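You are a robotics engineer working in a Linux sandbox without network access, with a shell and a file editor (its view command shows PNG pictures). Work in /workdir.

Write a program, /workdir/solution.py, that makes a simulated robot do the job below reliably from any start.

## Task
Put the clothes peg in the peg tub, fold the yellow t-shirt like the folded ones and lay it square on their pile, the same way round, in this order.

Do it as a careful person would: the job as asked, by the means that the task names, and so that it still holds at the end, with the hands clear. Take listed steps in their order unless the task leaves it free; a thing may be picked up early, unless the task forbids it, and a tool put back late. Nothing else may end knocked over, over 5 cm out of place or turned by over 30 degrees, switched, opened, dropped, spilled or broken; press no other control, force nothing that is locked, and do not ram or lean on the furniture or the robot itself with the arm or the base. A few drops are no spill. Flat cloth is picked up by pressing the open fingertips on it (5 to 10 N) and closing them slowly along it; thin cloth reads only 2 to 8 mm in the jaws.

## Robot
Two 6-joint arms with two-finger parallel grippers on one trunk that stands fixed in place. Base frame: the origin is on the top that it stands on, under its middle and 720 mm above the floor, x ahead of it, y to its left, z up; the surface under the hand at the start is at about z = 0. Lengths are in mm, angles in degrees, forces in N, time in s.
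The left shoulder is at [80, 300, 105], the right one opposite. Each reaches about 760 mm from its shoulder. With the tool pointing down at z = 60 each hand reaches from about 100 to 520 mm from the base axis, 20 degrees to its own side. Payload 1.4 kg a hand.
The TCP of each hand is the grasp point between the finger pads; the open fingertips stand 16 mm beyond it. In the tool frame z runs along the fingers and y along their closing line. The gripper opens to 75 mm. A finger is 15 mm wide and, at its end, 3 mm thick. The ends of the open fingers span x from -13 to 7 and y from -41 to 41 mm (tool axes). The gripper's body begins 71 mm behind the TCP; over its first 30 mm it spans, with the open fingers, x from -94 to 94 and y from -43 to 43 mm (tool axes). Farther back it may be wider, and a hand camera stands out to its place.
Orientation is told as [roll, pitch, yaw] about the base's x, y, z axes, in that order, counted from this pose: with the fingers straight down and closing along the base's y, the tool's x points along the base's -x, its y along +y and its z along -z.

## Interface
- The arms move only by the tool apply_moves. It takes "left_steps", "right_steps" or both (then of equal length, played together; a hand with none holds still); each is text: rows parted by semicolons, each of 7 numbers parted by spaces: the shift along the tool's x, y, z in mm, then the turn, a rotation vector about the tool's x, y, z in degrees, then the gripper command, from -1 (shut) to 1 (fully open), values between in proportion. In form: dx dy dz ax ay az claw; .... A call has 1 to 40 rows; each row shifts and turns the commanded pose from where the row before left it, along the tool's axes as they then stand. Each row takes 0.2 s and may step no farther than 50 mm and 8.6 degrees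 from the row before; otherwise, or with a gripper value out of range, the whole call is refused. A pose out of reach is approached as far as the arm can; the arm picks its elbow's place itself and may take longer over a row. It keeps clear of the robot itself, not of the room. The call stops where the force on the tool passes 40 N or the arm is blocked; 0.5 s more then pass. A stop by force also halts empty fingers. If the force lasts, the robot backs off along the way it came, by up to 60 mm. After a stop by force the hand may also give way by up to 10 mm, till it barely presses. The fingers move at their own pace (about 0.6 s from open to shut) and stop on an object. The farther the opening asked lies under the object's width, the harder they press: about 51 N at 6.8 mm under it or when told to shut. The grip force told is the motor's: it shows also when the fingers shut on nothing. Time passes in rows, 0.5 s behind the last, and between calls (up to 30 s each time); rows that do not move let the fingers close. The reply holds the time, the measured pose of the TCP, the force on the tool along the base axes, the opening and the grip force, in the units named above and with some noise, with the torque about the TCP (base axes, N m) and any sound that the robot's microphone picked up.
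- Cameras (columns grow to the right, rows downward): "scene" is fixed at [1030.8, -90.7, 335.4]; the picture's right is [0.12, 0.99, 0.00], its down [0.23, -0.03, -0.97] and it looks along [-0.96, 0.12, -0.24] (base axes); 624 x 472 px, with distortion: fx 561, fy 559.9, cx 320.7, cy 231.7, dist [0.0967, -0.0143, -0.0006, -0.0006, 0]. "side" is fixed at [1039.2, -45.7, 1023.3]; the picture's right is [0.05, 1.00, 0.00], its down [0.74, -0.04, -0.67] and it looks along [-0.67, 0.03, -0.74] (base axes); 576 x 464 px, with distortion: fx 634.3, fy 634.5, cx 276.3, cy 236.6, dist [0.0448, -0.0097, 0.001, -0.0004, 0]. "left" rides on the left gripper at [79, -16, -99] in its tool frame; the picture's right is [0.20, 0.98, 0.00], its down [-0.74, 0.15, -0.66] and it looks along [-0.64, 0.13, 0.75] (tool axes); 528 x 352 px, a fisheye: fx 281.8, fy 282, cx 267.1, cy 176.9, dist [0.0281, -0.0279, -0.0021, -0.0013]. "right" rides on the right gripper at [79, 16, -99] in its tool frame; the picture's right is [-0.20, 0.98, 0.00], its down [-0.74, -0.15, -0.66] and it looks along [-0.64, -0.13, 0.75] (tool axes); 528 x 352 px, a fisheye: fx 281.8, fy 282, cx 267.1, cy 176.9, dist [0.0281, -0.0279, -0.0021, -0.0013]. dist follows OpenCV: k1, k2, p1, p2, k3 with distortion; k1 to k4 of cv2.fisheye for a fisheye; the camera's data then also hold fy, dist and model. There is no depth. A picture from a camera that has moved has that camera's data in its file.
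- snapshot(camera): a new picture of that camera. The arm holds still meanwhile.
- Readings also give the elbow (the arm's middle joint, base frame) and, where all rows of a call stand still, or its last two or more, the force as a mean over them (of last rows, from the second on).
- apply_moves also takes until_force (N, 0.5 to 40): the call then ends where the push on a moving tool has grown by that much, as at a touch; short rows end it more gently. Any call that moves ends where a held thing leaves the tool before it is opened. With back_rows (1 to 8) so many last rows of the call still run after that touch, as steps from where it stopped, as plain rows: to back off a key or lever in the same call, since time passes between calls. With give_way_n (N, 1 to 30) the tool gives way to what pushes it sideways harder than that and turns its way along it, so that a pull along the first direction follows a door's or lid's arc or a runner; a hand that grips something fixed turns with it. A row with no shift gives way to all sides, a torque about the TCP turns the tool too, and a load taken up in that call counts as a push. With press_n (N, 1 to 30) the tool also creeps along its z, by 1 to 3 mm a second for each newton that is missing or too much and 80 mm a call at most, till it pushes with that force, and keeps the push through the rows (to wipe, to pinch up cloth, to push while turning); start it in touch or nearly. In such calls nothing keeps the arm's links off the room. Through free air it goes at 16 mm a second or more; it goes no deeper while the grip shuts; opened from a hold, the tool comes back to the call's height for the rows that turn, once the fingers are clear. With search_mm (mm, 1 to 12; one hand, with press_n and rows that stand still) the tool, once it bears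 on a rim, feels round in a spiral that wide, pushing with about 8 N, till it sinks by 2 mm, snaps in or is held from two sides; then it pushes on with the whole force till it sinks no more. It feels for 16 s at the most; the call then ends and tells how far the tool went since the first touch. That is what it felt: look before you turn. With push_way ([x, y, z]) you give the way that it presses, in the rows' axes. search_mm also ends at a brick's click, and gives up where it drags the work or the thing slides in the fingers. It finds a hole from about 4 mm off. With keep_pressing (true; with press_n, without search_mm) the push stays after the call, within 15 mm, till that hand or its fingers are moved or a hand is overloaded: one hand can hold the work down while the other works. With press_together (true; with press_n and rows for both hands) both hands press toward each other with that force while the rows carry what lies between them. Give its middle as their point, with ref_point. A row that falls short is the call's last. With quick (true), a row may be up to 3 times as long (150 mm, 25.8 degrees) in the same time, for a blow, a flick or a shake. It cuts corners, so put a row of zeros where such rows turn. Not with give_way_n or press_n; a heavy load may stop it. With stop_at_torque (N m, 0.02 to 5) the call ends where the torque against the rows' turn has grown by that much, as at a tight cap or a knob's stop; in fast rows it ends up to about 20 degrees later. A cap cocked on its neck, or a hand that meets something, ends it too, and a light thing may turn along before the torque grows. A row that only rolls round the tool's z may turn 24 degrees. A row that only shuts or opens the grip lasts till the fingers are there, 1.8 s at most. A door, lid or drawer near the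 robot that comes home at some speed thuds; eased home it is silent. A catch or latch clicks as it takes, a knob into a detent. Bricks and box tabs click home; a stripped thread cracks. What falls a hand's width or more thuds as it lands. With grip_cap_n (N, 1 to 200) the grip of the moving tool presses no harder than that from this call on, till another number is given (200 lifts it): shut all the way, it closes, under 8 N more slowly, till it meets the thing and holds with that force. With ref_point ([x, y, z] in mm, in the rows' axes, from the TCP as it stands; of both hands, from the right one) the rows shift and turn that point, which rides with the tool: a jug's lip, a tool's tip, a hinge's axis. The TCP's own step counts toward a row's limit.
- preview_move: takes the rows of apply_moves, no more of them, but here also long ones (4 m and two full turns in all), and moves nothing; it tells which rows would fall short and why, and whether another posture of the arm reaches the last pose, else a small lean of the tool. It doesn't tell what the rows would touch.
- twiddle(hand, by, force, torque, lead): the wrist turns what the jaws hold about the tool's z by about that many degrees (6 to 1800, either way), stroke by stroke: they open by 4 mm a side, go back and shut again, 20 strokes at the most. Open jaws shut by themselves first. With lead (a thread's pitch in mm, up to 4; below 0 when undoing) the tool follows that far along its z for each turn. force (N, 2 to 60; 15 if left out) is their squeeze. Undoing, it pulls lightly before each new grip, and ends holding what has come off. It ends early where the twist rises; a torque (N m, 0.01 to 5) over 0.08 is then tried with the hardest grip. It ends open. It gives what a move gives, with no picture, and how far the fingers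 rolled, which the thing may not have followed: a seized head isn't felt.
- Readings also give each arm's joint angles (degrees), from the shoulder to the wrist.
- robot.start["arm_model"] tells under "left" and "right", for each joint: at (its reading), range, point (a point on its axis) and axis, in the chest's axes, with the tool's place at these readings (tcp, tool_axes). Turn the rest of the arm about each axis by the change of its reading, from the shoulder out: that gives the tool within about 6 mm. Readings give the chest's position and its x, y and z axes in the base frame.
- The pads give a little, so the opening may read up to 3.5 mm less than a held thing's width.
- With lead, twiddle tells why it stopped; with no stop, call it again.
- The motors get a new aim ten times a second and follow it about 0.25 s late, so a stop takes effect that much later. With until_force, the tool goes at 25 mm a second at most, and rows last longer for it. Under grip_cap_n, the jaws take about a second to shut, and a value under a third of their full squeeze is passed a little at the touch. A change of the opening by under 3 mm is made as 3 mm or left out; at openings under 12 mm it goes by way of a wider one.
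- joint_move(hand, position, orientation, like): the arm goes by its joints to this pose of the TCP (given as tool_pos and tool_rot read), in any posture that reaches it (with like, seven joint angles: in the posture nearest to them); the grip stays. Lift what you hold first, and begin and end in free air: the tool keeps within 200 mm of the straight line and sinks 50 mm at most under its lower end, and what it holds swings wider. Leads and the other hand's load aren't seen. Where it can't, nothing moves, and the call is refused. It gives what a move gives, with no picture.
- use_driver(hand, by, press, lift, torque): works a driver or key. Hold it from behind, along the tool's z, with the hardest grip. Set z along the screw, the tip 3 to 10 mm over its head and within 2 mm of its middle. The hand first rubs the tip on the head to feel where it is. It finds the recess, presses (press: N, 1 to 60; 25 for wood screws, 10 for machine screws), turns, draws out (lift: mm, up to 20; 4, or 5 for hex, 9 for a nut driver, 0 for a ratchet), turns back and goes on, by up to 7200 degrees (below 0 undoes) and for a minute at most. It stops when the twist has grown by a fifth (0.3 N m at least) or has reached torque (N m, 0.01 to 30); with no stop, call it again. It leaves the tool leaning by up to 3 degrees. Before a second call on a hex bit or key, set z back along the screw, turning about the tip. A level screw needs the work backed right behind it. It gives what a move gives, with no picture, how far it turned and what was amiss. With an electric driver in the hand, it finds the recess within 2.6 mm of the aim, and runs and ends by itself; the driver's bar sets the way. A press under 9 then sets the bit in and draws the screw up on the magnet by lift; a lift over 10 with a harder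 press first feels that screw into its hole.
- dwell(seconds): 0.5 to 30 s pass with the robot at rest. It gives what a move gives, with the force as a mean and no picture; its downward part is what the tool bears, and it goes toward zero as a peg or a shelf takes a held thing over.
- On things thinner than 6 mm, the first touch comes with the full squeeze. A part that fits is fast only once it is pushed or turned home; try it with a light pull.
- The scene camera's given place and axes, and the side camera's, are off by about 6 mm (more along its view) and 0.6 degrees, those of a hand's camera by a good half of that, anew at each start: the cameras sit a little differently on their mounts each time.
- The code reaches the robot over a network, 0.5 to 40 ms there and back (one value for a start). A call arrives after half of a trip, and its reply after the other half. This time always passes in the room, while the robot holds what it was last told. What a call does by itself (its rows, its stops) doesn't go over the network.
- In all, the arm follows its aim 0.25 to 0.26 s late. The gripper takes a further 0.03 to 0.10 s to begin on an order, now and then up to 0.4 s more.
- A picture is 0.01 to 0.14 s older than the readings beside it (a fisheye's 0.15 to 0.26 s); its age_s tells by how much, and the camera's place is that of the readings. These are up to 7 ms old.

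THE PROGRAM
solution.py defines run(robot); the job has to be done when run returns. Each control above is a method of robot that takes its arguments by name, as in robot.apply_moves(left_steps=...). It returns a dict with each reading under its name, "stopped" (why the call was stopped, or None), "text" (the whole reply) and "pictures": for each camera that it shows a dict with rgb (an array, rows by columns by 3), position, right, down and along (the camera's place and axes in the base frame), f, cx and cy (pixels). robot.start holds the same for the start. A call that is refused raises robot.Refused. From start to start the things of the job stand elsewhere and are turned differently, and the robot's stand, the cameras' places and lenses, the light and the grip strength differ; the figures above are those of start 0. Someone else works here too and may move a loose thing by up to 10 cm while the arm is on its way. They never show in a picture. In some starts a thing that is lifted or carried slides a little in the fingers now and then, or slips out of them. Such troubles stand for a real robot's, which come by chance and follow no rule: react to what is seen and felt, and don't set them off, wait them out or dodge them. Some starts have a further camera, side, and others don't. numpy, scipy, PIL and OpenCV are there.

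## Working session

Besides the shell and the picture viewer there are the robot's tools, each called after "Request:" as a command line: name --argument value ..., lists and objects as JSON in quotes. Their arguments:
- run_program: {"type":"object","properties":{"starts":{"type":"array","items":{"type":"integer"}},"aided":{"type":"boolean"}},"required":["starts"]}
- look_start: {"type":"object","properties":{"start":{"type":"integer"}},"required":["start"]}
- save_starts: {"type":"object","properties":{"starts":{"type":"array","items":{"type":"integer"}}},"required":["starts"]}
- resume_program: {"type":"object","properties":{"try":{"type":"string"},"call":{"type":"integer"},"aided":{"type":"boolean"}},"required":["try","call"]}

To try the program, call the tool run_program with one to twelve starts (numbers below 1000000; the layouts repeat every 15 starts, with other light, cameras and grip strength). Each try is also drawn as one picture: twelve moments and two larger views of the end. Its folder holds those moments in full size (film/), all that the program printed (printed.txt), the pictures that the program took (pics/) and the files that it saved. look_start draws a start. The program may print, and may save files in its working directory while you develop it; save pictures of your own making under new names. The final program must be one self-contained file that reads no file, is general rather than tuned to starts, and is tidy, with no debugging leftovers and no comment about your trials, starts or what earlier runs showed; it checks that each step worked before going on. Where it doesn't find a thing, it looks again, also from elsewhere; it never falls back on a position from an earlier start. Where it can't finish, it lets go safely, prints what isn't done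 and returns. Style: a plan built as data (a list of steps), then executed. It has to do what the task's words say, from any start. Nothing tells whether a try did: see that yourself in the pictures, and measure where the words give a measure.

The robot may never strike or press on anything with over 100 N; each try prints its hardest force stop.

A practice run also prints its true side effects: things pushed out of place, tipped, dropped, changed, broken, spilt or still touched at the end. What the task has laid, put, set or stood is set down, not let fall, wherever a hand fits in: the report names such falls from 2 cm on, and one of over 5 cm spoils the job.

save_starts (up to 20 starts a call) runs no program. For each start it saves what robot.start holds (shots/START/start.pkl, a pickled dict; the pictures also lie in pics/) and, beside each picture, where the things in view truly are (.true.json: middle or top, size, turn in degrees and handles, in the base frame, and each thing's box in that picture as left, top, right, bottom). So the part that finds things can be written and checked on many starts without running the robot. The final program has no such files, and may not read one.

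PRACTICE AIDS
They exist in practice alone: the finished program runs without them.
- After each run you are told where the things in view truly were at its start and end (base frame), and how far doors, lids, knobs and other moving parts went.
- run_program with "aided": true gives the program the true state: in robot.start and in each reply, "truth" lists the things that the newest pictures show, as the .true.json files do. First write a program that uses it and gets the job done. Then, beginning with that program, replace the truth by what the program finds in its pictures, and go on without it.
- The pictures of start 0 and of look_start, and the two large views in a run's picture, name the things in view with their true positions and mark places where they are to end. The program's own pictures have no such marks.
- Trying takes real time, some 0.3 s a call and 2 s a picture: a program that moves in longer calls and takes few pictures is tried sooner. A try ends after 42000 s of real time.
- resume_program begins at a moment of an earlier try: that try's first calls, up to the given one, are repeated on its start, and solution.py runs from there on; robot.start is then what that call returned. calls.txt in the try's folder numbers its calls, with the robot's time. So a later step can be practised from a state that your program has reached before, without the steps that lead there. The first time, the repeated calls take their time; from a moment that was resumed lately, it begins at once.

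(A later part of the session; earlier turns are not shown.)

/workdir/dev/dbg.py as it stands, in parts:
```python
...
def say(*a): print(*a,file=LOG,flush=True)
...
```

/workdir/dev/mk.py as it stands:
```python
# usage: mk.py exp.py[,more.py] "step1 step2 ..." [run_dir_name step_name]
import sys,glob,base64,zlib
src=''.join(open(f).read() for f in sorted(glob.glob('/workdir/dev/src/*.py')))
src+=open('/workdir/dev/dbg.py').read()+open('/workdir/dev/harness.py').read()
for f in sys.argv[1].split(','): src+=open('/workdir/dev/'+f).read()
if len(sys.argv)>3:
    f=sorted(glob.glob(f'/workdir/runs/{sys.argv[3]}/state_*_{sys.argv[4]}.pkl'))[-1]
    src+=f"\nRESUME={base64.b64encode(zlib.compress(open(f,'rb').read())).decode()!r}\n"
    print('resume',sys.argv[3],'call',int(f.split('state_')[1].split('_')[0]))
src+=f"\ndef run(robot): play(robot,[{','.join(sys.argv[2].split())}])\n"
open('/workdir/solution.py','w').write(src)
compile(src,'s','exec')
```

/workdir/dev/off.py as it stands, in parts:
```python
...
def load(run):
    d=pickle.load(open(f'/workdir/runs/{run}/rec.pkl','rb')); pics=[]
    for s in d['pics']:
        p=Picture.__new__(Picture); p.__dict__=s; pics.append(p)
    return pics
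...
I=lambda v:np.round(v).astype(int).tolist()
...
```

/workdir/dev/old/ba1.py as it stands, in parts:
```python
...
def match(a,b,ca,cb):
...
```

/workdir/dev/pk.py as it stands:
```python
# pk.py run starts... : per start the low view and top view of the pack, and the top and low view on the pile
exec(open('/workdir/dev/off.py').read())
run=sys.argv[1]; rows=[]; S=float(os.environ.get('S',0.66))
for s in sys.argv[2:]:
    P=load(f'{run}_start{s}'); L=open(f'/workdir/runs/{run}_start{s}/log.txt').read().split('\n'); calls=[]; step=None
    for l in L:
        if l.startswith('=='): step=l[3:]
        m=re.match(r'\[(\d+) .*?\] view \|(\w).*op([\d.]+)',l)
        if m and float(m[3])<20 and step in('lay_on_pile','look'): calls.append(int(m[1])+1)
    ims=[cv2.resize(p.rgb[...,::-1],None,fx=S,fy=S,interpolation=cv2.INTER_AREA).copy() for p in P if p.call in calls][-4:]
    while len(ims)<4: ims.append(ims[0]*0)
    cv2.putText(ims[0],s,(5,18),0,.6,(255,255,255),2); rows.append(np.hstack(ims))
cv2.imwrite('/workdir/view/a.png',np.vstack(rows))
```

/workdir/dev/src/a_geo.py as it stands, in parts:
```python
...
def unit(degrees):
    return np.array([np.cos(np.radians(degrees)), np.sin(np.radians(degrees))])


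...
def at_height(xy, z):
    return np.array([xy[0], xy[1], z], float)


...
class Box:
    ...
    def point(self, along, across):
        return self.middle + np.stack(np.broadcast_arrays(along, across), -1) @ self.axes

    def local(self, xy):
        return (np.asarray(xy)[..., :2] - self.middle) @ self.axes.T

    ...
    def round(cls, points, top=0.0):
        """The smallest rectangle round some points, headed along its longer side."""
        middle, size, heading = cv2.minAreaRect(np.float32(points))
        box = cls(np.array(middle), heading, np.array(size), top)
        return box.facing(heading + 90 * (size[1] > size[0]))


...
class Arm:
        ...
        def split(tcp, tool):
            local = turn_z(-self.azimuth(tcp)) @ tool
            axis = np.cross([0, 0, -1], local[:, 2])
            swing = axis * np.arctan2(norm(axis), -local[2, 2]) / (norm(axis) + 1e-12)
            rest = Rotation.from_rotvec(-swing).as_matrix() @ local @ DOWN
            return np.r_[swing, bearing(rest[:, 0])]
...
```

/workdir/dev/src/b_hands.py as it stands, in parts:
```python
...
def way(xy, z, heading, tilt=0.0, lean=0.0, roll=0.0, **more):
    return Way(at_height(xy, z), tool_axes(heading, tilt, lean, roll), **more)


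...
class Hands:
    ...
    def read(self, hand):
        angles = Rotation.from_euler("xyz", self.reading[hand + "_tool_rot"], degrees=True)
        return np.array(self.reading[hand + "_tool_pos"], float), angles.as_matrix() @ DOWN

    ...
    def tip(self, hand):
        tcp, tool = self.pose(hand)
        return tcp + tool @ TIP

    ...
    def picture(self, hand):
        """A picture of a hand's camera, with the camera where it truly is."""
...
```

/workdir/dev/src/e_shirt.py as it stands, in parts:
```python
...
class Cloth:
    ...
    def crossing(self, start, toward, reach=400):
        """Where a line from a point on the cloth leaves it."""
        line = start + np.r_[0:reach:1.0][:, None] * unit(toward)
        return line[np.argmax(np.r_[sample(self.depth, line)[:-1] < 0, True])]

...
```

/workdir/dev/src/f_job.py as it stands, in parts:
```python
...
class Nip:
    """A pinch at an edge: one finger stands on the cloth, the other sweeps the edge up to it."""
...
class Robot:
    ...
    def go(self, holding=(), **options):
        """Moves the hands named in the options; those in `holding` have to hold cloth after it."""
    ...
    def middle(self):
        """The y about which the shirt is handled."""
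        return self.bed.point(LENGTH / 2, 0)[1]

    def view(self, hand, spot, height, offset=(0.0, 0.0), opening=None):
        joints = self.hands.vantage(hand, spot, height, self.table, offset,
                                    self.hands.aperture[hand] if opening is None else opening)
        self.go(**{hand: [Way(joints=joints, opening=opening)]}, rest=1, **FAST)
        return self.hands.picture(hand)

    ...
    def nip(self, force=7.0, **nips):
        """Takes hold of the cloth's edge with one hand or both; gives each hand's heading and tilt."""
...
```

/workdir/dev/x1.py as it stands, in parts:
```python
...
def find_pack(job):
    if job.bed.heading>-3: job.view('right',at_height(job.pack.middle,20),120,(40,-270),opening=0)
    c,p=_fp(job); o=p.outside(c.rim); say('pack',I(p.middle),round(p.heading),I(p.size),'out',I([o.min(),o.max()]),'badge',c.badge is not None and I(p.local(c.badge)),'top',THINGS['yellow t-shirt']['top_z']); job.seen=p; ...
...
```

```bash
cd /workdir/dev; cat harness.py off.py; for s in 152 153 154 155 157 159 162; do echo "-- $s"; sed -n '/== lay_on_pile/,/== look/p' /workdir/runs/049_start$s/log.txt | grep -E "nip|lay_on|pack" | cut -c1-200; done
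```

```text
# ---- dev harness: steps with saved states
RESUME=None
def pack(v): return ('Box',v.__dict__) if isinstance(v,Box) else v
def unpack(v): return Box(**v[1]) if isinstance(v,tuple) and len(v)==2 and isinstance(v[0],str) and v[0]=='Box' else v
def save_state(job,name):
    h=job.hands
    st=dict(start={k:v for k,v in h.robot.start.items() if k in('arm_model','chest position')},errors={k:a.errors for k,a in h.arms.items()},
            command=h.command,settled=h.settled,lag=h.lag,aperture=h.aperture,mounts=h.mounts,ncall=NCALL[0],things=dict(THINGS),
            attrs={k:pack(v) for k,v in job.__dict__.items() if k not in('hands','pics','pictures')})
    pickle.dump(st,open(f'state_{NCALL[0]:03d}_{name}.pkl','wb'))
def make_job(robot,cls):
    if RESUME is None: return cls(Spy(robot))
    import base64,zlib
    st=pickle.loads(zlib.decompress(base64.b64decode(RESUME))); THINGS.update(st['things']); NCALL[0]=st['ncall']
    spy=Spy(robot,{**st['start'],**robot.start,'pictures':{h:dict(rgb=0,position=[0]*3,right=[0]*3,down=[0]*3,along=[0]*3,f=1,cx=1,cy=1) for h in HANDS}})
    if 'left_tool_pos' not in spy.start: spy.start.update({k:v for k,v in robot.dwell(seconds=0.5).items() if k!='pictures'}); NCALL[0]+=1; note(spy.start)
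    job=cls(spy); h=job.hands
    for k in HANDS: h.arms[k].errors=st['errors'][k]
    h.command,h.settled,h.lag,h.aperture,h.mounts=st['command'],st['settled'],st['lag'],st['aperture'],st['mounts']; job.__dict__.update({k:unpack(v) for k,v in st['attrs'].items()})
    return job
def play(robot,steps):
    job=make_job(robot,Robot)
    try:
        for f in steps:
            say('==',f.__name__); f(job); save_state(job,f.__name__)
    except Exception:
        import traceback; say('FAILED',traceback.format_exc()[-700:])
    finally: dump(job)
import glob,pickle,sys,os
exec(''.join(open(f).read() for f in sorted(glob.glob('/workdir/dev/src/*.py'))))
def load(run):
    d=pickle.load(open(f'/workdir/runs/{run}/rec.pkl','rb')); pics=[]
    for s in d['pics']:
        p=Picture.__new__(Picture); p.__dict__=s; pics.append(p)
    return pics
def ortho(pics,x0=40,x1=640,y0=-340,y1=340,z=3,res=1.0,marks=True,each=False):
    X,Y=np.meshgrid(np.arange(x0,x1,res),np.arange(y0,y1,res),indexing='ij'); P=np.dstack([X,Y,np.full(X.shape,z)])
    out=np.zeros((*X.shape,3),np.uint8); best=np.full(X.shape,1e9)
    for p in pics:
        px=np.float32(p.project(P)); s=cv2.remap(np.float32(p.free),px,None,cv2.INTER_LINEAR)>.99
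        d=np.linalg.norm(P-p.position,axis=-1); d=d*d/(p.position[2]-z); s&=d<best; best[s]=d[s]
        out[s]=cv2.remap(p.rgb,px,None,cv2.INTER_CUBIC)[s]
    im=out[...,::-1].copy(); c=lambda q:(int((q[1]-y0)/res),int((q[0]-x0)/res))
    for x in range(0,701,100):
        for y in range(-700,801,100): cv2.circle(im,c((x,y)),2,(255,255,255) if x!=300 and y else (0,0,0),-1)
    t=getattr(pics[-1],'truth',{}).get('yellow t-shirt')
    if t and marks:
        for i,q in enumerate(t['own_corners']+[t['neck']]): cv2.circle(im,c(q),3,(0,0,255),-1); cv2.putText(im,str(i),c(q),0,.5,(0,0,255))
    return im
def groups_of(p):
    G=[]
    for q in p:
        if G and q.call==G[-1][-1].call+1: G[-1].append(q)
        else: G.append([q])
    return G
def boxes(run): return {k:Box(**v) for k,v in pickle.load(open(f'/workdir/runs/{run}/rec.pkl','rb'))['boxes'].items()}
I=lambda v:np.round(v).astype(int).tolist()
def draw(im,pts,x0,y0,res,col,closed=True): cv2.polylines(im,[np.int32(np.c_[(pts[:,1]-y0)/res,(pts[:,0]-x0)/res])],closed,col,1)
def arms_of(run):
    st=pickle.load(open(sorted(glob.glob(f'/workdir/runs/{run}/state_*'))[0],'rb')); A={h:Arm(st['start']['arm_model'][h],np.array(st['start']['chest position'])) for h in HANDS}
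    for h in HANDS: A[h].errors=st['errors'][h]
    return A
-- 152
== lay_on_pile
[156 1877s 201+2.2] find_pack |r [270,-474,375] h-40 t58 lv3 F[0,3,-10] op0.0
pack [282,2] 0 [220,219] out [-24,13] badge [19,-9] top 51.0
[159 1882s 206+3.0] nip |l [246,91,83]e[3,-2,1] h-0 t12 lv-12 F[0,0,3] op66.0
[160 1883s 206+0.7] nip |l [245,89,47]e[3,-3,2] h-0 t12 lv-12 F[1,-1,3] op66.0
[161 1891s 207+0.7] nip |l [243,93,22]e[1,1,-1] h0 t12 lv-12 F[0,-2,2] op66.0
[162 1947s 209+2.1] nip |l [241,65,2]e[-1,3,2] h1 t34 lv-34 F[4,2,10] op9.5
[163 2143s 214+5.5] lay_on_pile |l [223,607,83]e[-3,-12,-1] h-19 t8 lv-8 F[-3,-6,-3] op9.2
[165 2164s 215+0.8] lay_on_pile |l [224,620,78]e[-1,1,0] h-20 t8 lv-8 F[0,-2,1] op9.2
[168 2215s 217+1.8] lay_on_pile |l [246,674,151]e[5,13,1] h-21 t10 lv9 F[6,8,5] op22.2
-- 153
== lay_on_pile
[164 2164s 215+2.4] find_pack |r [265,-475,384] h-42 t60 lv3 F[0,4,-8] op0.0
pack [275,-7] -1 [239,216] out [-30,4] badge [41,-2] top 46.0
[167 2169s 220+3.0] nip |l [242,91,81]e[2,1,-1] h-1 t12 lv-12 F[2,-2,2] op66.2
[168 2170s 220+0.8] nip |l [241,91,47]e[1,1,1] h-1 t12 lv-12 F[1,-1,4] op66.2
[169 2175s 221+0.7] nip |l [240,92,23]e[1,2,0] h-0 t12 lv-12 F[-1,-1,3] op66.2
[170 2221s 223+1.9] nip |l [239,59,0]e[-1,-1,0] h-0 t34 lv-34 F[1,1,8] op6.2
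[171 2405s 229+6.4] lay_on_pile |l [172,611,78]e[4,-4,3] h-6 t8 lv-7 F[0,-4,0] op4.8
[173 2423s 230+0.8] lay_on_pile |l [169,615,72]e[1,0,3] h-5 t9 lv-9 F[-1,-5,0] op4.8
[176 2453s 232+1.8] lay_on_pile |l [168,668,136]e[-4,8,-5] h-5 t7 lv6 F[-3,-7,-6] op21.8
-- 154
== lay_on_pile
[151 1890s 196+2.2] find_pack |r [286,-468,374] h-40 t56 lv4 F[0,2,-7] op0.0
pack [285,18] 4 [224,233] out [-18,5] badge [23,-10] top 47.0
[154 1896s 201+3.0] nip |l [228,117,83]e[3,0,1] h4 t12 lv-12 F[0,-3,3] op65.5
[155 1896s 202+0.7] nip |l [226,118,47]e[2,1,2] h4 t12 lv-12 F[2,-5,2] op65.5
[156 1903s 202+0.8] nip |l [224,116,20]e[0,0,-2] h4 t12 lv-12 F[1,1,1] op65.5
[157 1978s 205+2.4] nip |l [227,85,3]e[0,0,3] h5 t34 lv-34 F[0,2,11] op8.1
[158 2154s 211+6.6] lay_on_pile |l [246,712,92]e[2,-8,0] h-30 t3 lv3 F[5,7,3] op4.1
[160 2177s 212+0.8] lay_on_pile |l [243,718,86]e[0,-3,0] h-30 t3 lv2 F[-6,-12,-5] op4.1
[163 2227s 214+1.8] lay_on_pile |l [264,767,156]e[-2,8,-2] h-32 t20 lv19 F[4,7,2] op22.0
-- 155
== lay_on_pile
[183 2411s 242+2.2] find_pack |r [261,-493,394] h-42 t61 lv4 F[-1,3,-7] op0.0
pack [282,-9] 0 [225,223] out [-13,4] badge [22,-11] top 39.0
[186 2416s 247+3.0] nip |l [313,87,79]e[2,-1,-3] h-1 t12 lv-12 F[4,-3,2] op65.9
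[187 2416s 248+0.7] nip |l [313,89,45]e[2,1,0] h-0 t12 lv-12 F[1,-1,2] op65.9
[188 2421s 248+0.8] nip |l [311,90,22]e[0,2,-1] h-0 t12 lv-12 F[-6,4,-1] op65.9
[189 2454s 250+1.9] nip |l [312,60,2]e[2,3,2] h0 t33 lv-33 F[2,1,9] op7.0
[190 2575s 257+6.4] lay_on_pile |l [198,649,83]e[4,-7,1] h27 t16 lv-12 F[-1,-8,-2] op7.0
[192 2590s 257+0.7] lay_on_pile |l [196,656,78]e[2,0,2] h27 t15 lv-12 F[2,4,2] op7.0
[195 2619s 259+1.8] lay_on_pile |l [169,704,143]e[-3,9,-5] h27 t18 lv0 F[1,-2,-5] op21.8
-- 157
== lay_on_pile
[148 1575s 189+8.7] find_pack |r [264,-478,385] h-42 t59 lv3 F[-1,2,-7] op22.0
pack [269,-63] -13 [197,243] out [-30,23] badge [15,21] top 45.0
[151 1580s 194+2.9] nip |l [279,46,81]e[2,1,-1] h-13 t11 lv-11 F[3,-3,3] op66.0
[152 1580s 195+0.8] nip |l [278,45,48]e[1,0,2] h-14 t12 lv-12 F[2,-1,4] op66.0
[153 1586s 195+0.7] nip |l [276,47,21]e[-1,1,-1] h-13 t12 lv-12 F[-1,1,2] op66.0
[154 1663s 197+2.0] nip |l [272,18,1]e[2,3,1] h-13 t34 lv-34 F[-5,5,9] op8.2
[155 1881s 203+5.5] lay_on_pile |l [308,426,87]e[-2,-6,3] h-24 t17 lv-16 F[-6,-4,-3] op7.8
[157 1912s 204+0.8] lay_on_pile |l [310,432,78]e[0,0,0] h-25 t17 lv-17 F[-1,-2,0] op7.8
[160 1965s 206+1.9] lay_on_pile |l [332,481,145]e[4,8,-5] h-27 t11 lv-2 F[5,1,1] op21.8
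-- 159
== lay_on_pile
[146 1741s 191+2.2] find_pack |r [271,-484,377] h-44 t56 lv3 F[0,3,-7] op0.0
pack [281,-7] -1 [233,212] out [-12,3] badge [26,-1] top 38.0
[149 1747s 196+3.0] nip |l [268,86,81]e[1,0,-1] h-2 t12 lv-12 F[-5,3,-2] op65.9
[150 1747s 197+0.8] nip |l [268,87,45]e[1,1,0] h-2 t12 lv-12 F[1,-1,2] op65.9
[151 1757s 198+0.7] nip |l [268,86,23]e[1,0,1] h-1 t12 lv-12 F[2,-1,2] op65.9
[152 1821s 200+2.0] nip stopped in row 7 (left hand): the force on the tool passed its limit at 43 N (the readings are from after the stop); the commanded pose is now the measured one |l [266,80,10]e[
-- 162
== lay_on_pile
[157 2018s 204+2.2] find_pack |r [265,-477,403] h-37 t62 lv-1 F[-2,0,-8] op0.0
pack [277,12] 2 [231,254] out [-36,20] badge [29,-14] top 49.0
[160 2024s 210+3.0] nip |l [288,134,84]e[0,0,2] h2 t12 lv-12 F[6,-2,3] op65.9
[161 2025s 210+0.7] nip |l [288,136,48]e[-1,1,2] h2 t12 lv-12 F[0,0,2] op65.9
[162 2032s 211+0.7] nip |l [290,134,21]e[1,-1,-1] h2 t12 lv-12 F[1,0,2] op65.9
[163 2105s 213+2.4] nip |l [285,110,0]e[-5,6,0] h4 t33 lv-33 F[2,3,9] op8.2
[164 2248s 219+5.5] lay_on_pile |l [179,650,84]e[4,-9,0] h18 t14 lv-12 F[-2,-12,-5] op8.0
[166 2278s 220+0.8] lay_on_pile |l [175,660,80]e[0,1,2] h19 t13 lv-10 F[1,0,0] op8.0
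[169 2319s 222+1.8] lay_on_pile |l [158,708,147]e[-2,7,-3] h19 t16 lv5 F[-2,-6,-5] op22.1
```

```bash
cd /workdir; ls runs/049_start155 runs/049_start155/pics | head -80; python3 dev/pk.py 049 152 153 154 155 162
```

```text
runs/049_start155:
calls.txt
film
film.png
log.txt
pics
printed.txt
rec.pkl
solution.py
state_025_look_round.pkl
state_030_find_the_pile.pkl
state_051_put_peg_in_tub.pkl
state_062_make_room.pkl
state_091_ends.pkl
state_128_ends.pkl
state_145_spread_shirt.pkl
state_163_fold_sleeves.pkl
state_176_fold_in_half.pkl
state_196_lay_on_pile.pkl
state_204_look.pkl
state_217_put_tub_back.pkl

runs/049_start155/pics:
000_left.json
000_left.png
000_right.json
000_right.png
000_scene.json
000_scene.png
000_side.json
000_side.png
003_left.json
003_left.png
004_right.json
004_right.png
007_left.json
007_left.png
008_right.json
008_right.png
010_left.json
010_left.png
011_right.json
011_right.png
013_left.json
013_left.png
014_right.json
014_right.png
017_left.json
017_left.png
018_right.json
018_right.png
020_left.json
020_left.png
021_right.json
021_right.png
023_left.json
023_left.png
024_right.json
024_right.png
027_left.json
027_left.png
028_right.json
028_right.png
031_left.json
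031_left.png
033_left.json
033_left.png
038_right.json
038_right.png
040_right.json
040_right.png
043_right.json
043_right.png
050_right.json
050_right.png
052_right.json
052_right.png
058_right.json
058_right.png
059_right.json
```

View /workdir/view/a.png

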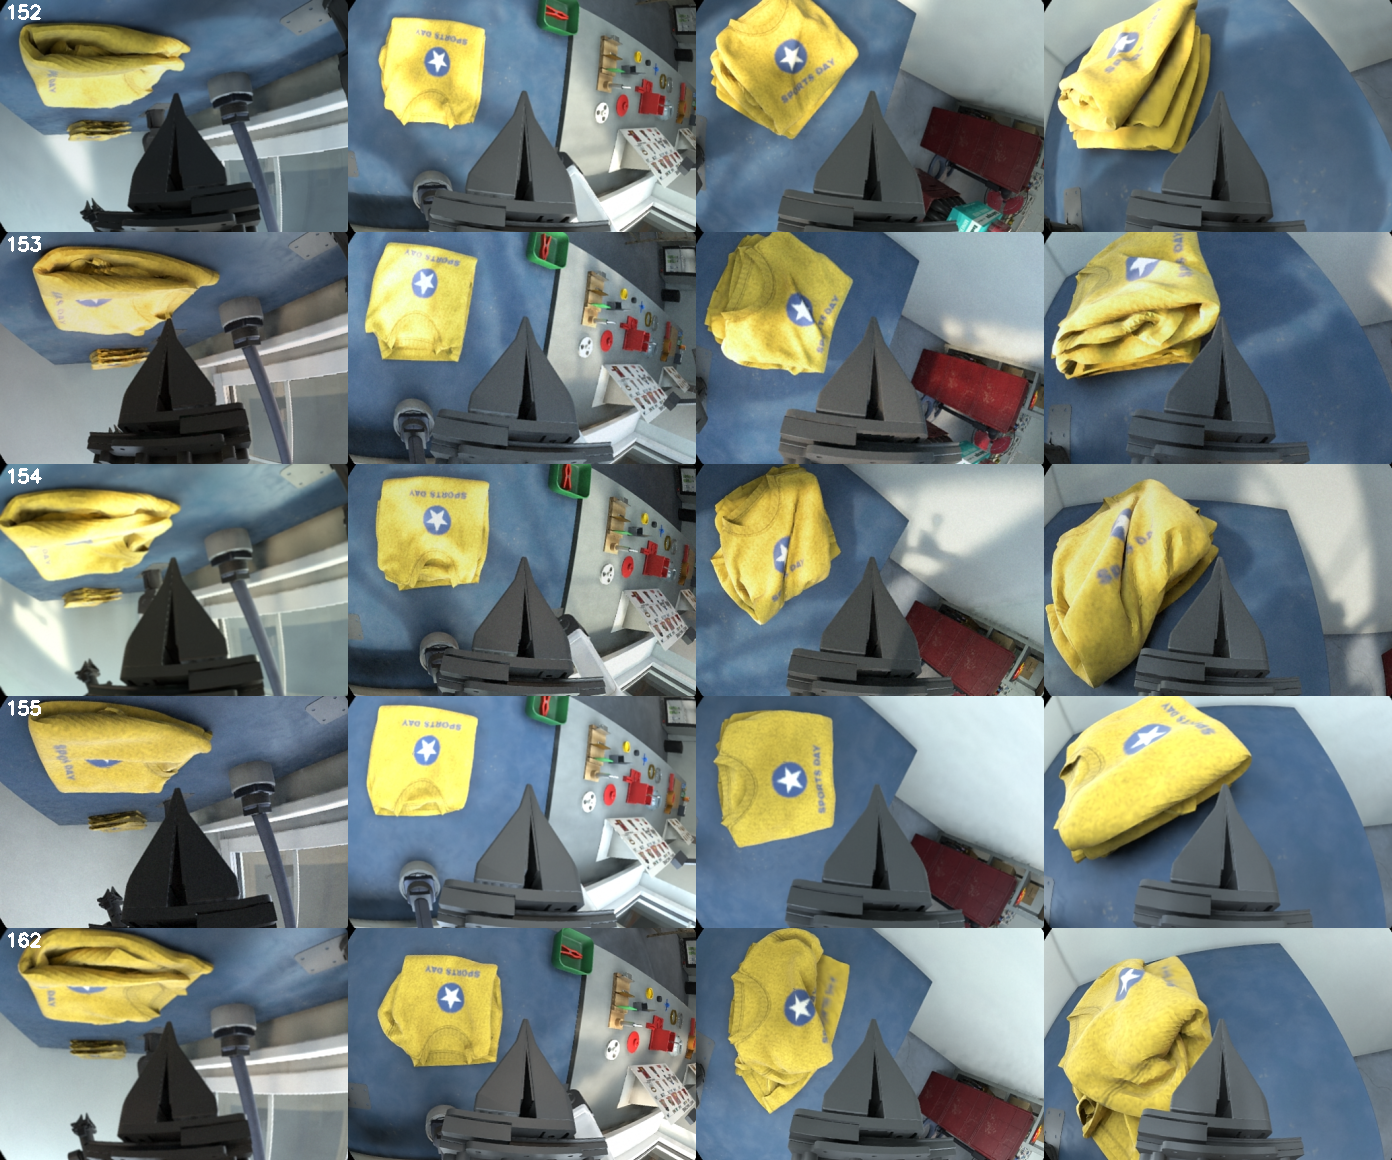

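```bash
cd /workdir/dev; for s in 152 153 154 155 157 162; do echo "-- $s"; grep -E "^#end|^corners|^# folded" /workdir/runs/049_start$s/log.txt | cut -c1-420; done; tail -5 /workdir/runs/049_start155/calls.txt | cut -c1-200; cat /workdir/runs/049_start155/printed.txt | tail
```

```text
-- 152
#end {'centre': [244.0, 573.0, 67.0], 'corners': [[96.0, 529.0, 68.0], [270.0, 425.0, 76.0], [380.0, 620.0, 70.0], [235.0, 718.0, 13.0]], 'top_z': 113.0, 'own_corners': [[171.0, 548.0, 67.0], [229.0, 698.0, 25.0], [326.0, 628.0, 14.0], [240.0, 495.0, 79.0]], 'lies_open': 0.3, 'neck': [149.0, 647.0, 62.0]}
# folded yellow t-shirt0 {'centre': [239.0, 534.0, 10.0], 'size': [215.0, 244.0, 21.0], 'yaw': 68.0, 'tilt': 0, 'foot_top_z': [-2.0, 22.0]}
# folded yellow t-shirt1 {'centre': [232.0, 532.0, 31.0], 'size': [215.0, 244.0, 21.0], 'yaw': 71.0, 'tilt': 0, 'foot_top_z': [19.0, 43.0]}
# folded yellow t-shirt2 {'centre': [236.0, 546.0, 52.0], 'size': [215.0, 244.0, 21.0], 'yaw': 70.0, 'tilt': 0, 'foot_top_z': [41.0, 62.0]}
corners [[-135,-51],[64,-89],[100,132],[-69,174]] top 113.0
-- 153
#end {'centre': [231.0, 537.0, 75.0], 'corners': [[145.0, 671.0, 75.0], [123.0, 427.0, 55.0], [336.0, 440.0, 79.0], [322.0, 638.0, 83.0]], 'top_z': 107.0, 'own_corners': [[146.0, 467.0, 75.0], [142.0, 562.0, 67.0], [219.0, 573.0, 68.0], [267.0, 431.0, 63.0]], 'lies_open': 0.29, 'neck': [119.0, 549.0, 69.0]}
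# folded yellow t-shirt0 {'centre': [200.0, 538.0, 10.0], 'size': [215.0, 244.0, 21.0], 'yaw': 83.0, 'tilt': 0, 'foot_top_z': [-2.0, 22.0]}
# folded yellow t-shirt1 {'centre': [194.0, 530.0, 31.0], 'size': [215.0, 244.0, 21.0], 'yaw': 86.0, 'tilt': 0, 'foot_top_z': [19.0, 43.0]}
# folded yellow t-shirt2 {'centre': [188.0, 546.0, 52.0], 'size': [215.0, 244.0, 21.0], 'yaw': 89.0, 'tilt': 0, 'foot_top_z': [41.0, 62.0]}
corners [[-68,134],[-69,-111],[142,-80],[111,116]] top 107.0
-- 154
#end {'centre': [271.0, 559.0, 60.0], 'corners': [[133.0, 496.0, 10.0], [293.0, 424.0, 41.0], [357.0, 662.0, 75.0], [222.0, 745.0, 70.0]], 'top_z': 102.0, 'own_corners': [[203.0, 515.0, 14.0], [198.0, 629.0, 71.0], [341.0, 664.0, 63.0], [309.0, 496.0, 35.0]], 'lies_open': 0.31, 'neck': [162.0, 649.0, 64.0]}
# folded yellow t-shirt0 {'centre': [246.0, 622.0, 10.0], 'size': [215.0, 244.0, 21.0], 'yaw': 58.0, 'tilt': 0, 'foot_top_z': [-2.0, 22.0]}
# folded yellow t-shirt1 {'centre': [238.0, 619.0, 31.0], 'size': [215.0, 244.0, 21.0], 'yaw': 61.0, 'tilt': 0, 'foot_top_z': [19.0, 43.0]}
# folded yellow t-shirt2 {'centre': [244.0, 625.0, 52.0], 'size': [215.0, 244.0, 21.0], 'yaw': 60.0, 'tilt': 0, 'foot_top_z': [41.0, 62.0]}
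corners [[-36,-163],[139,-142],[71,95],[-87,97]] top 102.0
-- 155
#end {'centre': [235.0, 562.0, 73.0], 'corners': [[92.0, 598.0, 78.0], [195.0, 414.0, 52.0], [373.0, 528.0, 69.0], [258.0, 712.0, 72.0]], 'top_z': 98.0, 'own_corners': [[192.0, 459.0, 75.0], [139.0, 563.0, 80.0], [182.0, 645.0, 72.0], [297.0, 479.0, 39.0]], 'lies_open': 0.28, 'neck': [142.0, 494.0, 65.0]}
# folded yellow t-shirt0 {'centre': [213.0, 572.0, 10.0], 'size': [215.0, 244.0, 21.0], 'yaw': 118.0, 'tilt': 0, 'foot_top_z': [-2.0, 22.0]}
# folded yellow t-shirt1 {'centre': [211.0, 564.0, 31.0], 'size': [215.0, 244.0, 21.0], 'yaw': 121.0, 'tilt': 0, 'foot_top_z': [19.0, 43.0]}
# folded yellow t-shirt2 {'centre': [207.0, 582.0, 52.0], 'size': [215.0, 244.0, 21.0], 'yaw': 122.0, 'tilt': 0, 'foot_top_z': [41.0, 62.0]}
corners [[-91,85],[-94,-126],[117,-116],[109,101]] top 98.0
-- 157
#end {'centre': [291.0, 340.0, 73.0], 'corners': [[176.0, 257.0, 75.0], [240.0, 169.0, 7.0], [411.0, 413.0, 80.0], [244.0, 492.0, 89.0]], 'top_z': 101.0, 'own_corners': [[182.0, 276.0, 60.0], [236.0, 416.0, 70.0], [321.0, 365.0, 67.0], [226.0, 177.0, 2.0]], 'lies_open': 0.3, 'neck': [206.0, 404.0, 64.0]}
# folded yellow t-shirt0 {'centre': [287.0, 339.0, 10.0], 'size': [215.0, 244.0, 21.0], 'yaw': 64.0, 'tilt': 0, 'foot_top_z': [-2.0, 22.0]}
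# folded yellow t-shirt1 {'centre': [280.0, 337.0, 31.0], 'size': [215.0, 244.0, 21.0], 'yaw': 66.0, 'tilt': 0, 'foot_top_z': [19.0, 43.0]}
# folded yellow t-shirt2 {'centre': [286.0, 345.0, 52.0], 'size': [215.0, 244.0, 21.0], 'yaw': 65.0, 'tilt': 0, 'foot_top_z': [41.0, 62.0]}
corners [[-72,-119],[22,-173],[80,119],[-105,124]] top 101.0
-- 162
#end {'centre': [237.0, 504.0, 56.0], 'corners': [[96.0, 633.0, 66.0], [277.0, 296.0, 2.0], [338.0, 415.0, 9.0], [182.0, 704.0, 52.0]], 'top_z': 103.0, 'own_corners': [[259.0, 330.0, 13.0], [204.0, 398.0, 45.0], [190.0, 678.0, 35.0], [281.0, 438.0, 24.0]], 'lies_open': 0.36, 'neck': [121.0, 499.0, 64.0]}
# folded yellow t-shirt0 {'centre': [207.0, 551.0, 10.0], 'size': [215.0, 244.0, 21.0], 'yaw': 109.0, 'tilt': 0, 'foot_top_z': [-2.0, 22.0]}
# folded yellow t-shirt1 {'centre': [204.0, 546.0, 31.0], 'size': [215.0, 244.0, 21.0], 'yaw': 112.0, 'tilt': 0, 'foot_top_z': [19.0, 43.0]}
# folded yellow t-shirt2 {'centre': [207.0, 567.0, 52.0], 'size': [215.0, 244.0, 21.0], 'yaw': 109.0, 'tilt': 0, 'foot_top_z': [41.0, 62.0]}
corners [[-76,116],[-25,-263],[74,-173],[29,152]] top 103.0
213 276.6 s apply_moves
214 278.8 s apply_moves
215 280.1 s apply_moves
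216 280.1 s snapshot
217 280.2 s snapshot
```

```bash
cd /workdir/dev; cat > /tmp/v.py <<'E'
exec(open('/workdir/dev/off.py').read())
ims=[]
for s in (152,153,154,155,157,162):
    P=load(f'049_start{s}'); L=open(f'/workdir/runs/049_start{s}/log.txt').read().split('\n')
    c=[int(re.match(r'\[(\d+)',l)[1]) for l in L if '] lay_on_pile' in l][1]
    p=[p for p in P if p.call==c+2][0]
    f=sorted(glob.glob(f'/workdir/runs/049_start{s}/pics/*_s*.png')); print(s,c,[os.path.basename(x) for x in f[-5:]])
    a=cv2.resize(cv2.imread(f[-3]),(350,280)); b=cv2.resize(p.rgb[...,::-1],(350,280)); cv2.putText(a,str(s),(5,18),0,.6,(255,255,255),2); ims.append(np.hstack([a,b]))
cv2.imwrite('/workdir/view/a.png',np.vstack([np.hstack(ims[i:i+2]) for i in (0,2,4)]))
E
python3 /tmp/v.py
```

```text
152 165 ['174_side.png', '191_side.png', '193_side.png', '196_side.png', '205_side.png']
153 173 ['183_side.png', '200_side.png', '202_side.png', '205_side.png', '213_side.png']
154 160 ['169_side.png', '186_side.png', '188_side.png', '191_side.png', '200_side.png']
155 192 ['206_side.png', '223_side.png', '225_side.png', '228_side.png', '236_side.png']
157 157 ['167_side.png', '182_side.png', '184_side.png', '187_side.png', '195_side.png']
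162 166 ['176_side.png', '193_side.png', '195_side.png', '198_side.png', '207_side.png']
```

View /workdir/view/a.png

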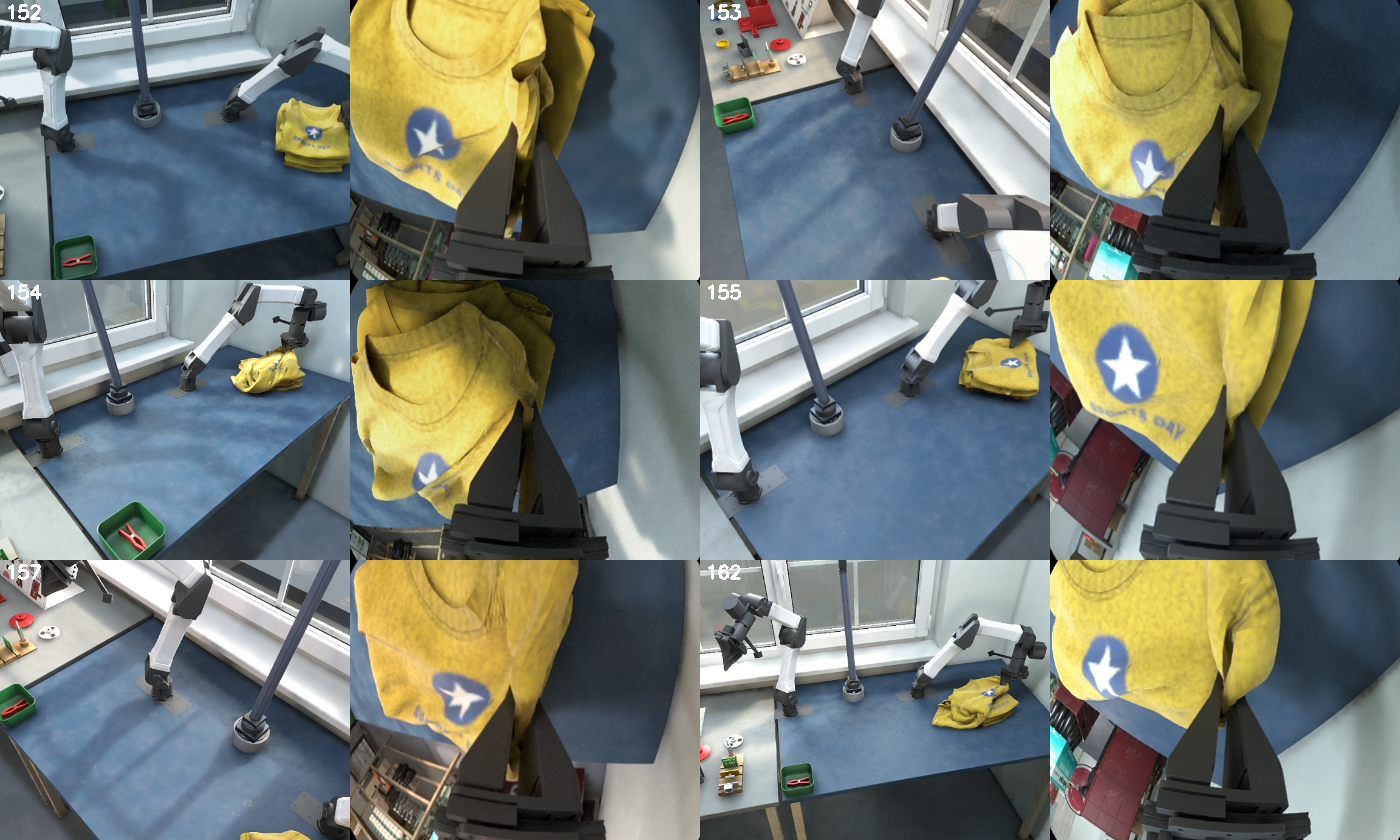

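```bash
cd /workdir/dev; grep -n "job.nip" old/src5/i_pile.py old/src4/*.py old/src3/*.py | cut -c1-220; for s in 135 136 137 138 139 140 141 142 144 145 147 149; do echo -n "$s: "; sed -n '/== lay_on_pile/,/== look/p' /workdir/runs/048_start$s/log.txt | grep -oE "op[0-9.]+" | tr '\n' ' '; echo; done; ls /workdir/runs/049_start154/*.pkl /workdir/runs/049_start159/*.pkl; cat mock.py t_mock.py
```

```text
old/src5/i_pile.py:39:    job.nip(8.0, **{hand: Nip(cloth.crossing(pack.point(along, 0), pack.heading + 90), pack.heading - 90, pack.heading, 42, PACK_HEIGHT)})
old/src4/g_spread.py:32:    hands, stances = job.hands, job.nip(**nips)
old/src4/h_fold.py:35:    stances = job.nip(**nips)
old/src4/h_fold.py:69:    job.nip(**side_nips(job, cloth, last - 62, 33, 9))
old/src4/i_pile.py:39:    job.nip(8.0, **{hand: Nip(cloth.crossing(pack.point(along, 0), pack.heading + 90), pack.heading - 90, pack.heading, 42, PACK_HEIGHT)})
old/src3/g_spread.py:33:    hands, stances = job.hands, job.nip(**nips)
old/src3/h_fold.py:41:    job.nip(**side_nips(job, job.cloth(), LENGTH))
old/src3/h_fold.py:53:    stances = job.nip(**nips)
old/src3/h_fold.py:88:    job.nip(**side_nips(job, cloth, last - 28, 33, 9))
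old/src3/i_pile.py:19:    job.nip(8.0, **{hand: Nip(cloth.crossing(pack.middle, pack.heading - 90), pack.heading + 90, pack.heading, 42, PACK_HEIGHT)})
old/src3/i_pile.py:57:    job.nip(8.0, **{hand: Nip(cloth.crossing(pack.point(along, 0), pack.heading + 90), pack.heading - 90, pack.heading, 42, PACK_HEIGHT)})
135: op74.9 op74.9 op74.9 op56.2 op56.2 op56.2 op6.1 op5.8 op19.8 
136: 
137: op74.8 op75.0 op75.0 op55.9 op55.9 op55.9 op6.4 op3.5 op19.6 
138: op75.0 op74.9 op74.9 op56.0 op56.0 op56.0 op5.1 op4.9 op19.9 
139: op74.9 op75.0 op75.0 op55.8 op55.8 op55.8 op5.9 op5.8 op19.7 
140: op74.6 op74.9 op74.9 op55.4 op55.4 op55.4 op6.6 op6.3 op20.1 
141: op74.8 op75.1 op75.1 op55.6 op55.6 op55.6 op7.8 op7.6 op19.4 
142: op75.0 op75.0 op75.0 op56.0 op56.0 op56.0 op8.6 op5.5 op19.5 
144: op74.9 op74.9 op74.9 op56.0 op56.0 op56.0 op8.3 op4.5 op20.5 
145: 
147: op75.0 op74.8 op74.8 op56.0 op56.0 op56.0 op8.4 op4.8 op19.6 
149: 
/workdir/runs/049_start154/rec.pkl
/workdir/runs/049_start154/state_025_look_round.pkl
/workdir/runs/049_start154/state_030_find_the_pile.pkl
/workdir/runs/049_start154/state_051_put_peg_in_tub.pkl
/workdir/runs/049_start154/state_062_make_room.pkl
/workdir/runs/049_start154/state_091_ends.pkl
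/workdir/runs/049_start154/state_113_spread_shirt.pkl
/workdir/runs/049_start154/state_131_fold_sleeves.pkl
/workdir/runs/049_start154/state_144_fold_in_half.pkl
/workdir/runs/049_start154/state_164_lay_on_pile.pkl
/workdir/runs/049_start154/state_172_look.pkl
/workdir/runs/049_start154/state_185_put_tub_back.pkl
/workdir/runs/049_start159/rec.pkl
/workdir/runs/049_start159/state_025_look_round.pkl
/workdir/runs/049_start159/state_030_find_the_pile.pkl
/workdir/runs/049_start159/state_051_put_peg_in_tub.pkl
/workdir/runs/049_start159/state_062_make_room.pkl
/workdir/runs/049_start159/state_091_ends.pkl
/workdir/runs/049_start159/state_108_spread_shirt.pkl
/workdir/runs/049_start159/state_126_fold_sleeves.pkl
/workdir/runs/049_start159/state_139_fold_in_half.pkl
# kinematic mock: checks reach and code paths with synthetic silhouettes
exec(open('/workdir/dev/off.py').read())
LAY=[(222,584,101),(256,515,115),(237,533,70),(198,532,85),(244,624,60),(213,570,120),(315,529,81),(285,341,65),(264,559,65),(301,643,73),(177,630,87),(290,500,95),(208,552,111),(345,590,109),(323,239,94)]
ST=pickle.load(open(sorted(glob.glob('/workdir/runs/041_start81/state_*'))[3],'rb'))
class Fake:
    def __init__(s):
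        s.A=arms_of('041_start81'); s.pose={h:s.A[h].forward(LOOK)[:2] for h in HANDS}; s.op={h:75. for h in HANDS}; s.t=0; s.worst=[]
        s.start={**ST['start'],**s.read(),'pictures':{h:dict(rgb=0,position=[0]*3,right=[0]*3,down=[0]*3,along=[0]*3,f=1,cx=1,cy=1) for h in HANDS}}
    def read(s):
        r=dict(text='',stopped=None,clock=s.t)
        for h in HANDS:
            p,R=s.pose[h]; j=np.zeros(7); j[s.A[h].used]=s.A[h].inverse(p,R)[0]
            r.update({h+'_tool_pos':p,h+'_tool_rot':Rotation.from_matrix(R@DOWN).as_euler('xyz',degrees=True),h+'_joint angles':j,h+'_opening':s.op[h]})
        return r
    def apply_moves(s,**k):
        for h in HANDS:
            for row in k.get(h+'_steps','').split(';'):
                if not row.strip(): continue
                v=np.array(row.split(),float); p,R=s.pose[h]; j0=s.A[h].inverse(p,R)[0]
                s.pose[h]=p+R@v[:3],R@Rotation.from_rotvec(v[3:6],degrees=True).as_matrix(); s.op[h]=max((v[6]+1)*37.5,2.5)
                s.A[h].opening=s.op[h]; j,m=s.A[h].inverse(*s.pose[h]); s.worst.append((float(m),np.abs(j-j0).max()))
        s.t+=0.5+0.2*max(len(k.get(h+'_steps','').split(';')) for h in HANDS); return s.read()
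_mv=Hands.move
def mv(self,ways,**k):
    f=sys._getframe(1)
    while f.f_code.co_name in('go','go_both'): f=f.f_back
    self.robot.worst=[]
    for h,L in ways.items():
        for i,w in enumerate(L):
            if w.tip is None: continue
            tcp=w.tip-w.tool@TIP; self.arms[h].opening=width(max(self.aperture[h],w.opening or 0)); p,R=self.arms[h].within_reach(tcp,w.tool); d=norm(p-tcp); a=np.degrees(norm(rotation_vector(R@w.tool.T)))
            if d>3 or a>ANG: print(f'   {f.f_code.co_name} {h} way{i} {I(w.tip)} shift {d:.0f} turn {a:.0f}')
    ok=_mv(self,ways,**k); W=np.array(self.robot.worst)
    if W[:,0].min()<0.5 or W[:,1].max()>30: print('  ',f.f_code.co_name,'margin',round(W[:,0].min()),'jump',round(W[:,1].max()))
    return ok
Hands.move=mv; ANG=float(os.environ.get('ANG',12))
def synth(job,poly):
    global coloured
    m=filled(poly)&(GRID[...,0]<front(job)+10); coloured=lambda *a,**k:(m,~m); return Cloth([],job.table,job.pile)
def mock(i):
    x,y,yaw=LAY[i]; job=Robot(Fake()); job.hands.mounts=ST['mounts']
    for h in HANDS: job.hands.arms[h].errors=ST['errors'][h]
    job.hands.picture=lambda h:None
    f={1:490,7:490,14:490,10:440}.get(i,540); r={1:-415,7:-615,14:-615}.get(i,-365)
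    job.pile=Box(np.array([x,y],float),yaw-90,np.array([228.,205]),55); job.table=Box(np.array([(f-100)/2,(800+r)/2]),0,np.array([f+100,800.-r]))
    job.tub=Box(job.table.corners(-62)[1],0,np.array([105.,105]),50)
    job.bed=find_bed(job.pile)
    return job
def rect(fr,a,b,w): return fr.point(np.array([a,a,b,b]),np.array([-w,w,w,-w]))
exec(open('/workdir/dev/mock.py').read())
UP=np.array([[0,174],[308,170],[287,210],[370,272],[446,161],[474,66],[483,54],[475,24],[473,0]],float); UP=np.r_[UP,UP[-2::-1]*[1,-1]]
def before_release(job): pass
def look_at_pile(job,p): return p
for i in map(int,sys.argv[1:]):
    job=mock(i); print('layout',i,'bed',I(job.bed.middle),job.bed.heading,'end',round(table_end(job,job.bed)))
    job.cloth=lambda *a,**k:(job.overlook(),synth(job,poly))[1]
    fr=Box(np.array([front(job)-60,ends_frame(job).middle[1]]),180,np.array([0,340.])); poly=fr.point(*np.minimum(UP,[300,999]).T)
    def stretch(job,f,x,z,h,*a): job.go_both([level_pair(job,f,330,320,290,h),level_pair(job,f,x,z,312,h)],**BRISK); return 330
    c=job.cloth(); print(' hem?',c.hem() is not None, next_lay(job,c,'ends','right')); fr=job.shirt; foot=max(job.bed.local(fr.middle)[0]*-1,0); print(' hem',I(fr.middle),'foot',round(foot))
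    poly=fr.point(*np.maximum(UP,[foot,-999]).T); print(' spread',np.round(job.cloth().collar(job.shirt)[1:],1),lies_spread(job,job.cloth())); fold_sleeves(job)
    poly=fr.point(*np.clip(UP,[foot,-100],[999,100]).T); fold_in_half(job)
    p=replace(job.pack,size=np.array([240,210.])); print(' pack',I(p.middle)); poly=p.corners(); synth(job,poly); _c=course; L=[]
    def course(*a): r=_c(*a); L.append((a[2:],r)); return r
    lay_on_pile(job,140); course=_c; print(' along,bend',I(L[-1][0]),'err',round(L[-1][1][1][-1].heading-job.pile.heading),'gap',round(min(q.outside([60,300]) for q in L[-1][1][1])),' t',round(job.hands.robot.t))
    job.view('left',at_height(job.pile.middle,62),150,(150,-200),opening=0); print(' low',I(job.hands.tip('left')))
```

```bash
cd /workdir/dev; cp -r src old/src6; cat > x2.py <<'E'
SNAP=('lay_on_pile',)
def snap(hands):
    hands.robot.snapshot(camera='scene')
    try: hands.robot.snapshot(camera='side')
    except Exception: pass
def look(job):
    spot=at_height(job.pile.middle,job.pile.top)
    job.view('left',spot,380,opening=0); job.view('left',spot,150,(150,-200),opening=0)
    t=THINGS['yellow t-shirt']; s=THINGS.get('folded yellow t-shirt2')
    say('corners',I(job.pile.local(np.array(t['corners']))),'top',t['top_z'],'slab',s and (I(job.pile.local(np.array(s['centre']))),round(s['yaw']-90-job.pile.heading)))
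def lay_on_pile(job):
    hands, pile, hand = job.hands, job.pile, "left"
    cloth, pack = find_pack(job)
    edge = cloth.crossing(pack.point(ALONG, 0), pack.heading + 90)
    job.nip(FORCE, **{hand: Nip(edge, pack.heading - 90, pack.heading, *NIP)}); snap(hands)
    along, across = pack.local(hands.tip(hand)); half=pack.size[1]/2
    hang, top = across + half, pile.top + 7
    say('grip',I([along,across]),'hang',round(hang),'top',top)
    def at(frame, across, z, lean=0.0, **more): return way(frame.point(along, across), z, frame.heading, 0, lean, **more)
    job.go(left=[at(pack, across + 5, 50, -15), at(pack, across + 15, 120, -10)], holding=[hand], speed=150)
    via = replace(pack, middle=np.array([max(pack.middle[0], 280), 260]), heading=(pack.heading + pile.heading) / 2)
    job.go(left=[at(pack, across + 50, hang + 10), at(via, 0, top + hang), at(pile, -half - 10, top + hang + DZ)], holding=[hand], speed=170)
    def arc(angle): return at(pile, -half + (hang + 6) * unit(angle)[0], top + 14 + (hang - 10) * unit(angle)[1], -20 * unit(angle)[0])
    job.go(left=[arc(70), arc(50)], holding=[hand], speed=130)
    job.go(left=[arc(30), arc(12), at(pile, across + 8, top + 18, -20)], fine=True, speed=130)
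    hands.picture('left')
    job.go(left=[at(pile, across + 8 + 19, top + 20, -10, opening=48, rows=3)], fine=True, speed=130)
    job.go(left=[at(pile, across + 8 + 30, top + 45, -10), at(pile, across + 8 + 30, top + 110, 0)], fine=True, speed=130)
ALONG,FORCE,NIP,DZ=0,10.0,(54,6,0),0
E
python3 mk.py x2.py "lay_on_pile look" 049_start154 fold_in_half
cat > seq.py <<'E'
# seq.py run : scene crops (and side) of a resumed try, then the last hand pictures
exec(open('/workdir/dev/off.py').read())
import json
run=glob.glob(f'/workdir/runs/{sys.argv[1]}*')[0]; ims=[]
cam=os.environ.get('CAM','scene'); fs=[f for f in sorted(glob.glob(f'{run}/pics/*_{cam}.png')) if not f.endswith(f'000_{cam}.png')]
n=int(os.environ.get('N',8)); fs=fs[-n:]
for f in fs:
    im=cv2.imread(f); H,W=im.shape[:2]; ims.append(cv2.resize(im[int(H*float(os.environ.get('Y0',.22))):int(H*float(os.environ.get('Y1',.85))),int(W*.42):],(350,280),interpolation=cv2.INTER_CUBIC))
P=load(os.path.basename(run))
ims+=[cv2.resize(p.rgb[...,::-1],(420,280))[:,:350] for p in P[-int(os.environ.get('H',4)):]]
while len(ims)%4: ims.append(ims[0]*0)
cv2.imwrite('/workdir/view/a.png',np.vstack([np.hstack(ims[i:i+4]) for i in range(0,len(ims),4)]))
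E
```

```text
resume 049_start154 call 144
```

Request:
resume_program --try "049_start154" --call 144 --aided true

```text
start 154: the program ran to its end; ended at 207 s after 32 calls; force stops 0; side effects: none; picture: runs/050_start154/film.png
truly, at the start (base frame, mm): clothes peg middle [330.0, -42.0, 9.0], turned 71.0 degrees; tub top [459.0, -180.0, 4.0], turned 176.0 degrees; yellow t-shirt middle [303.0, 218.0, 26.0], its own corners (two of the hem, then the upper outer ends) [[353.0, 251.0, 6.0], [335.0, 200.0, 2.0], [287.0, 249.0, 1.0], [331.0, 75.0, 7.0]], the middle of its top edge [270.0, 173.0, 2.0], 20% lying open; peg tub middle [459.0, -180.0, 25.0], turned 176.0 degrees; price sign middle [363.0, -535.0, 48.0], turned 90.0 degrees; coin plate middle [415.0, -535.0, 38.0], turned 90.0 degrees; parts block middle [383.0, -535.0, 24.0], turned 90.0 degrees; chute plate middle [475.0, -535.0, 35.0], turned 90.0 degrees; centre rod middle [310.0, -535.0, 70.0], turned 90.0 degrees; dosing wheel middle [213.0, -535.0, 21.0], turned 90.0 degrees; folded yellow t-shirt middle [244.0, 624.0, 52.0], turned 60.0 degrees; folded yellow t-shirt middle [238.0, 619.0, 31.0], turned 61.0 degrees; coin box middle [392.0, -661.0, 51.0], turned 105.0 degrees; folded yellow t-shirt middle [246.0, 622.0, 10.0], turned 58.0 degrees; domed lid middle [248.0, -665.0, 24.0], turned 90.0 degrees
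truly, at the end (base frame, mm): clothes peg middle [480.0, -298.0, 13.0], turned 3.0 degrees; tub top [478.0, -300.0, 4.0], turned -180.0 degrees; yellow t-shirt middle [246.0, 598.0, 64.0], its own corners (two of the hem, then the upper outer ends) [[112.0, 527.0, 9.0], [188.0, 682.0, 66.0], [344.0, 689.0, 81.0], [224.0, 463.0, 3.0]], the middle of its top edge [150.0, 665.0, 67.0], 33% lying open; folded yellow t-shirt middle [244.0, 624.0, 52.0], turned 60.0 degrees; folded yellow t-shirt middle [238.0, 619.0, 31.0], turned 61.0 degrees; folded yellow t-shirt middle [246.0, 622.0, 10.0], turned 58.0 degrees; centre rod middle [310.0, -535.0, 70.0], turned 90.0 degrees; price sign middle [363.0, -535.0, 48.0], turned 90.0 degrees; dosing wheel middle [213.0, -535.0, 21.0], turned 90.0 degrees; coin plate middle [415.0, -535.0, 38.0], turned 90.0 degrees; parts block middle [383.0, -535.0, 24.0], turned 90.0 degrees; chute plate middle [475.0, -535.0, 35.0], turned 90.0 degrees; coin box middle [392.0, -661.0, 51.0], turned 105.0 degrees; domed lid middle [248.0, -665.0, 24.0], turned 90.0 degrees
truly, parts that move: window handle turns from 0 (shut) to 90 (open) degrees: 0 at the start, 0 to 0 on the way, 0 at the end
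```

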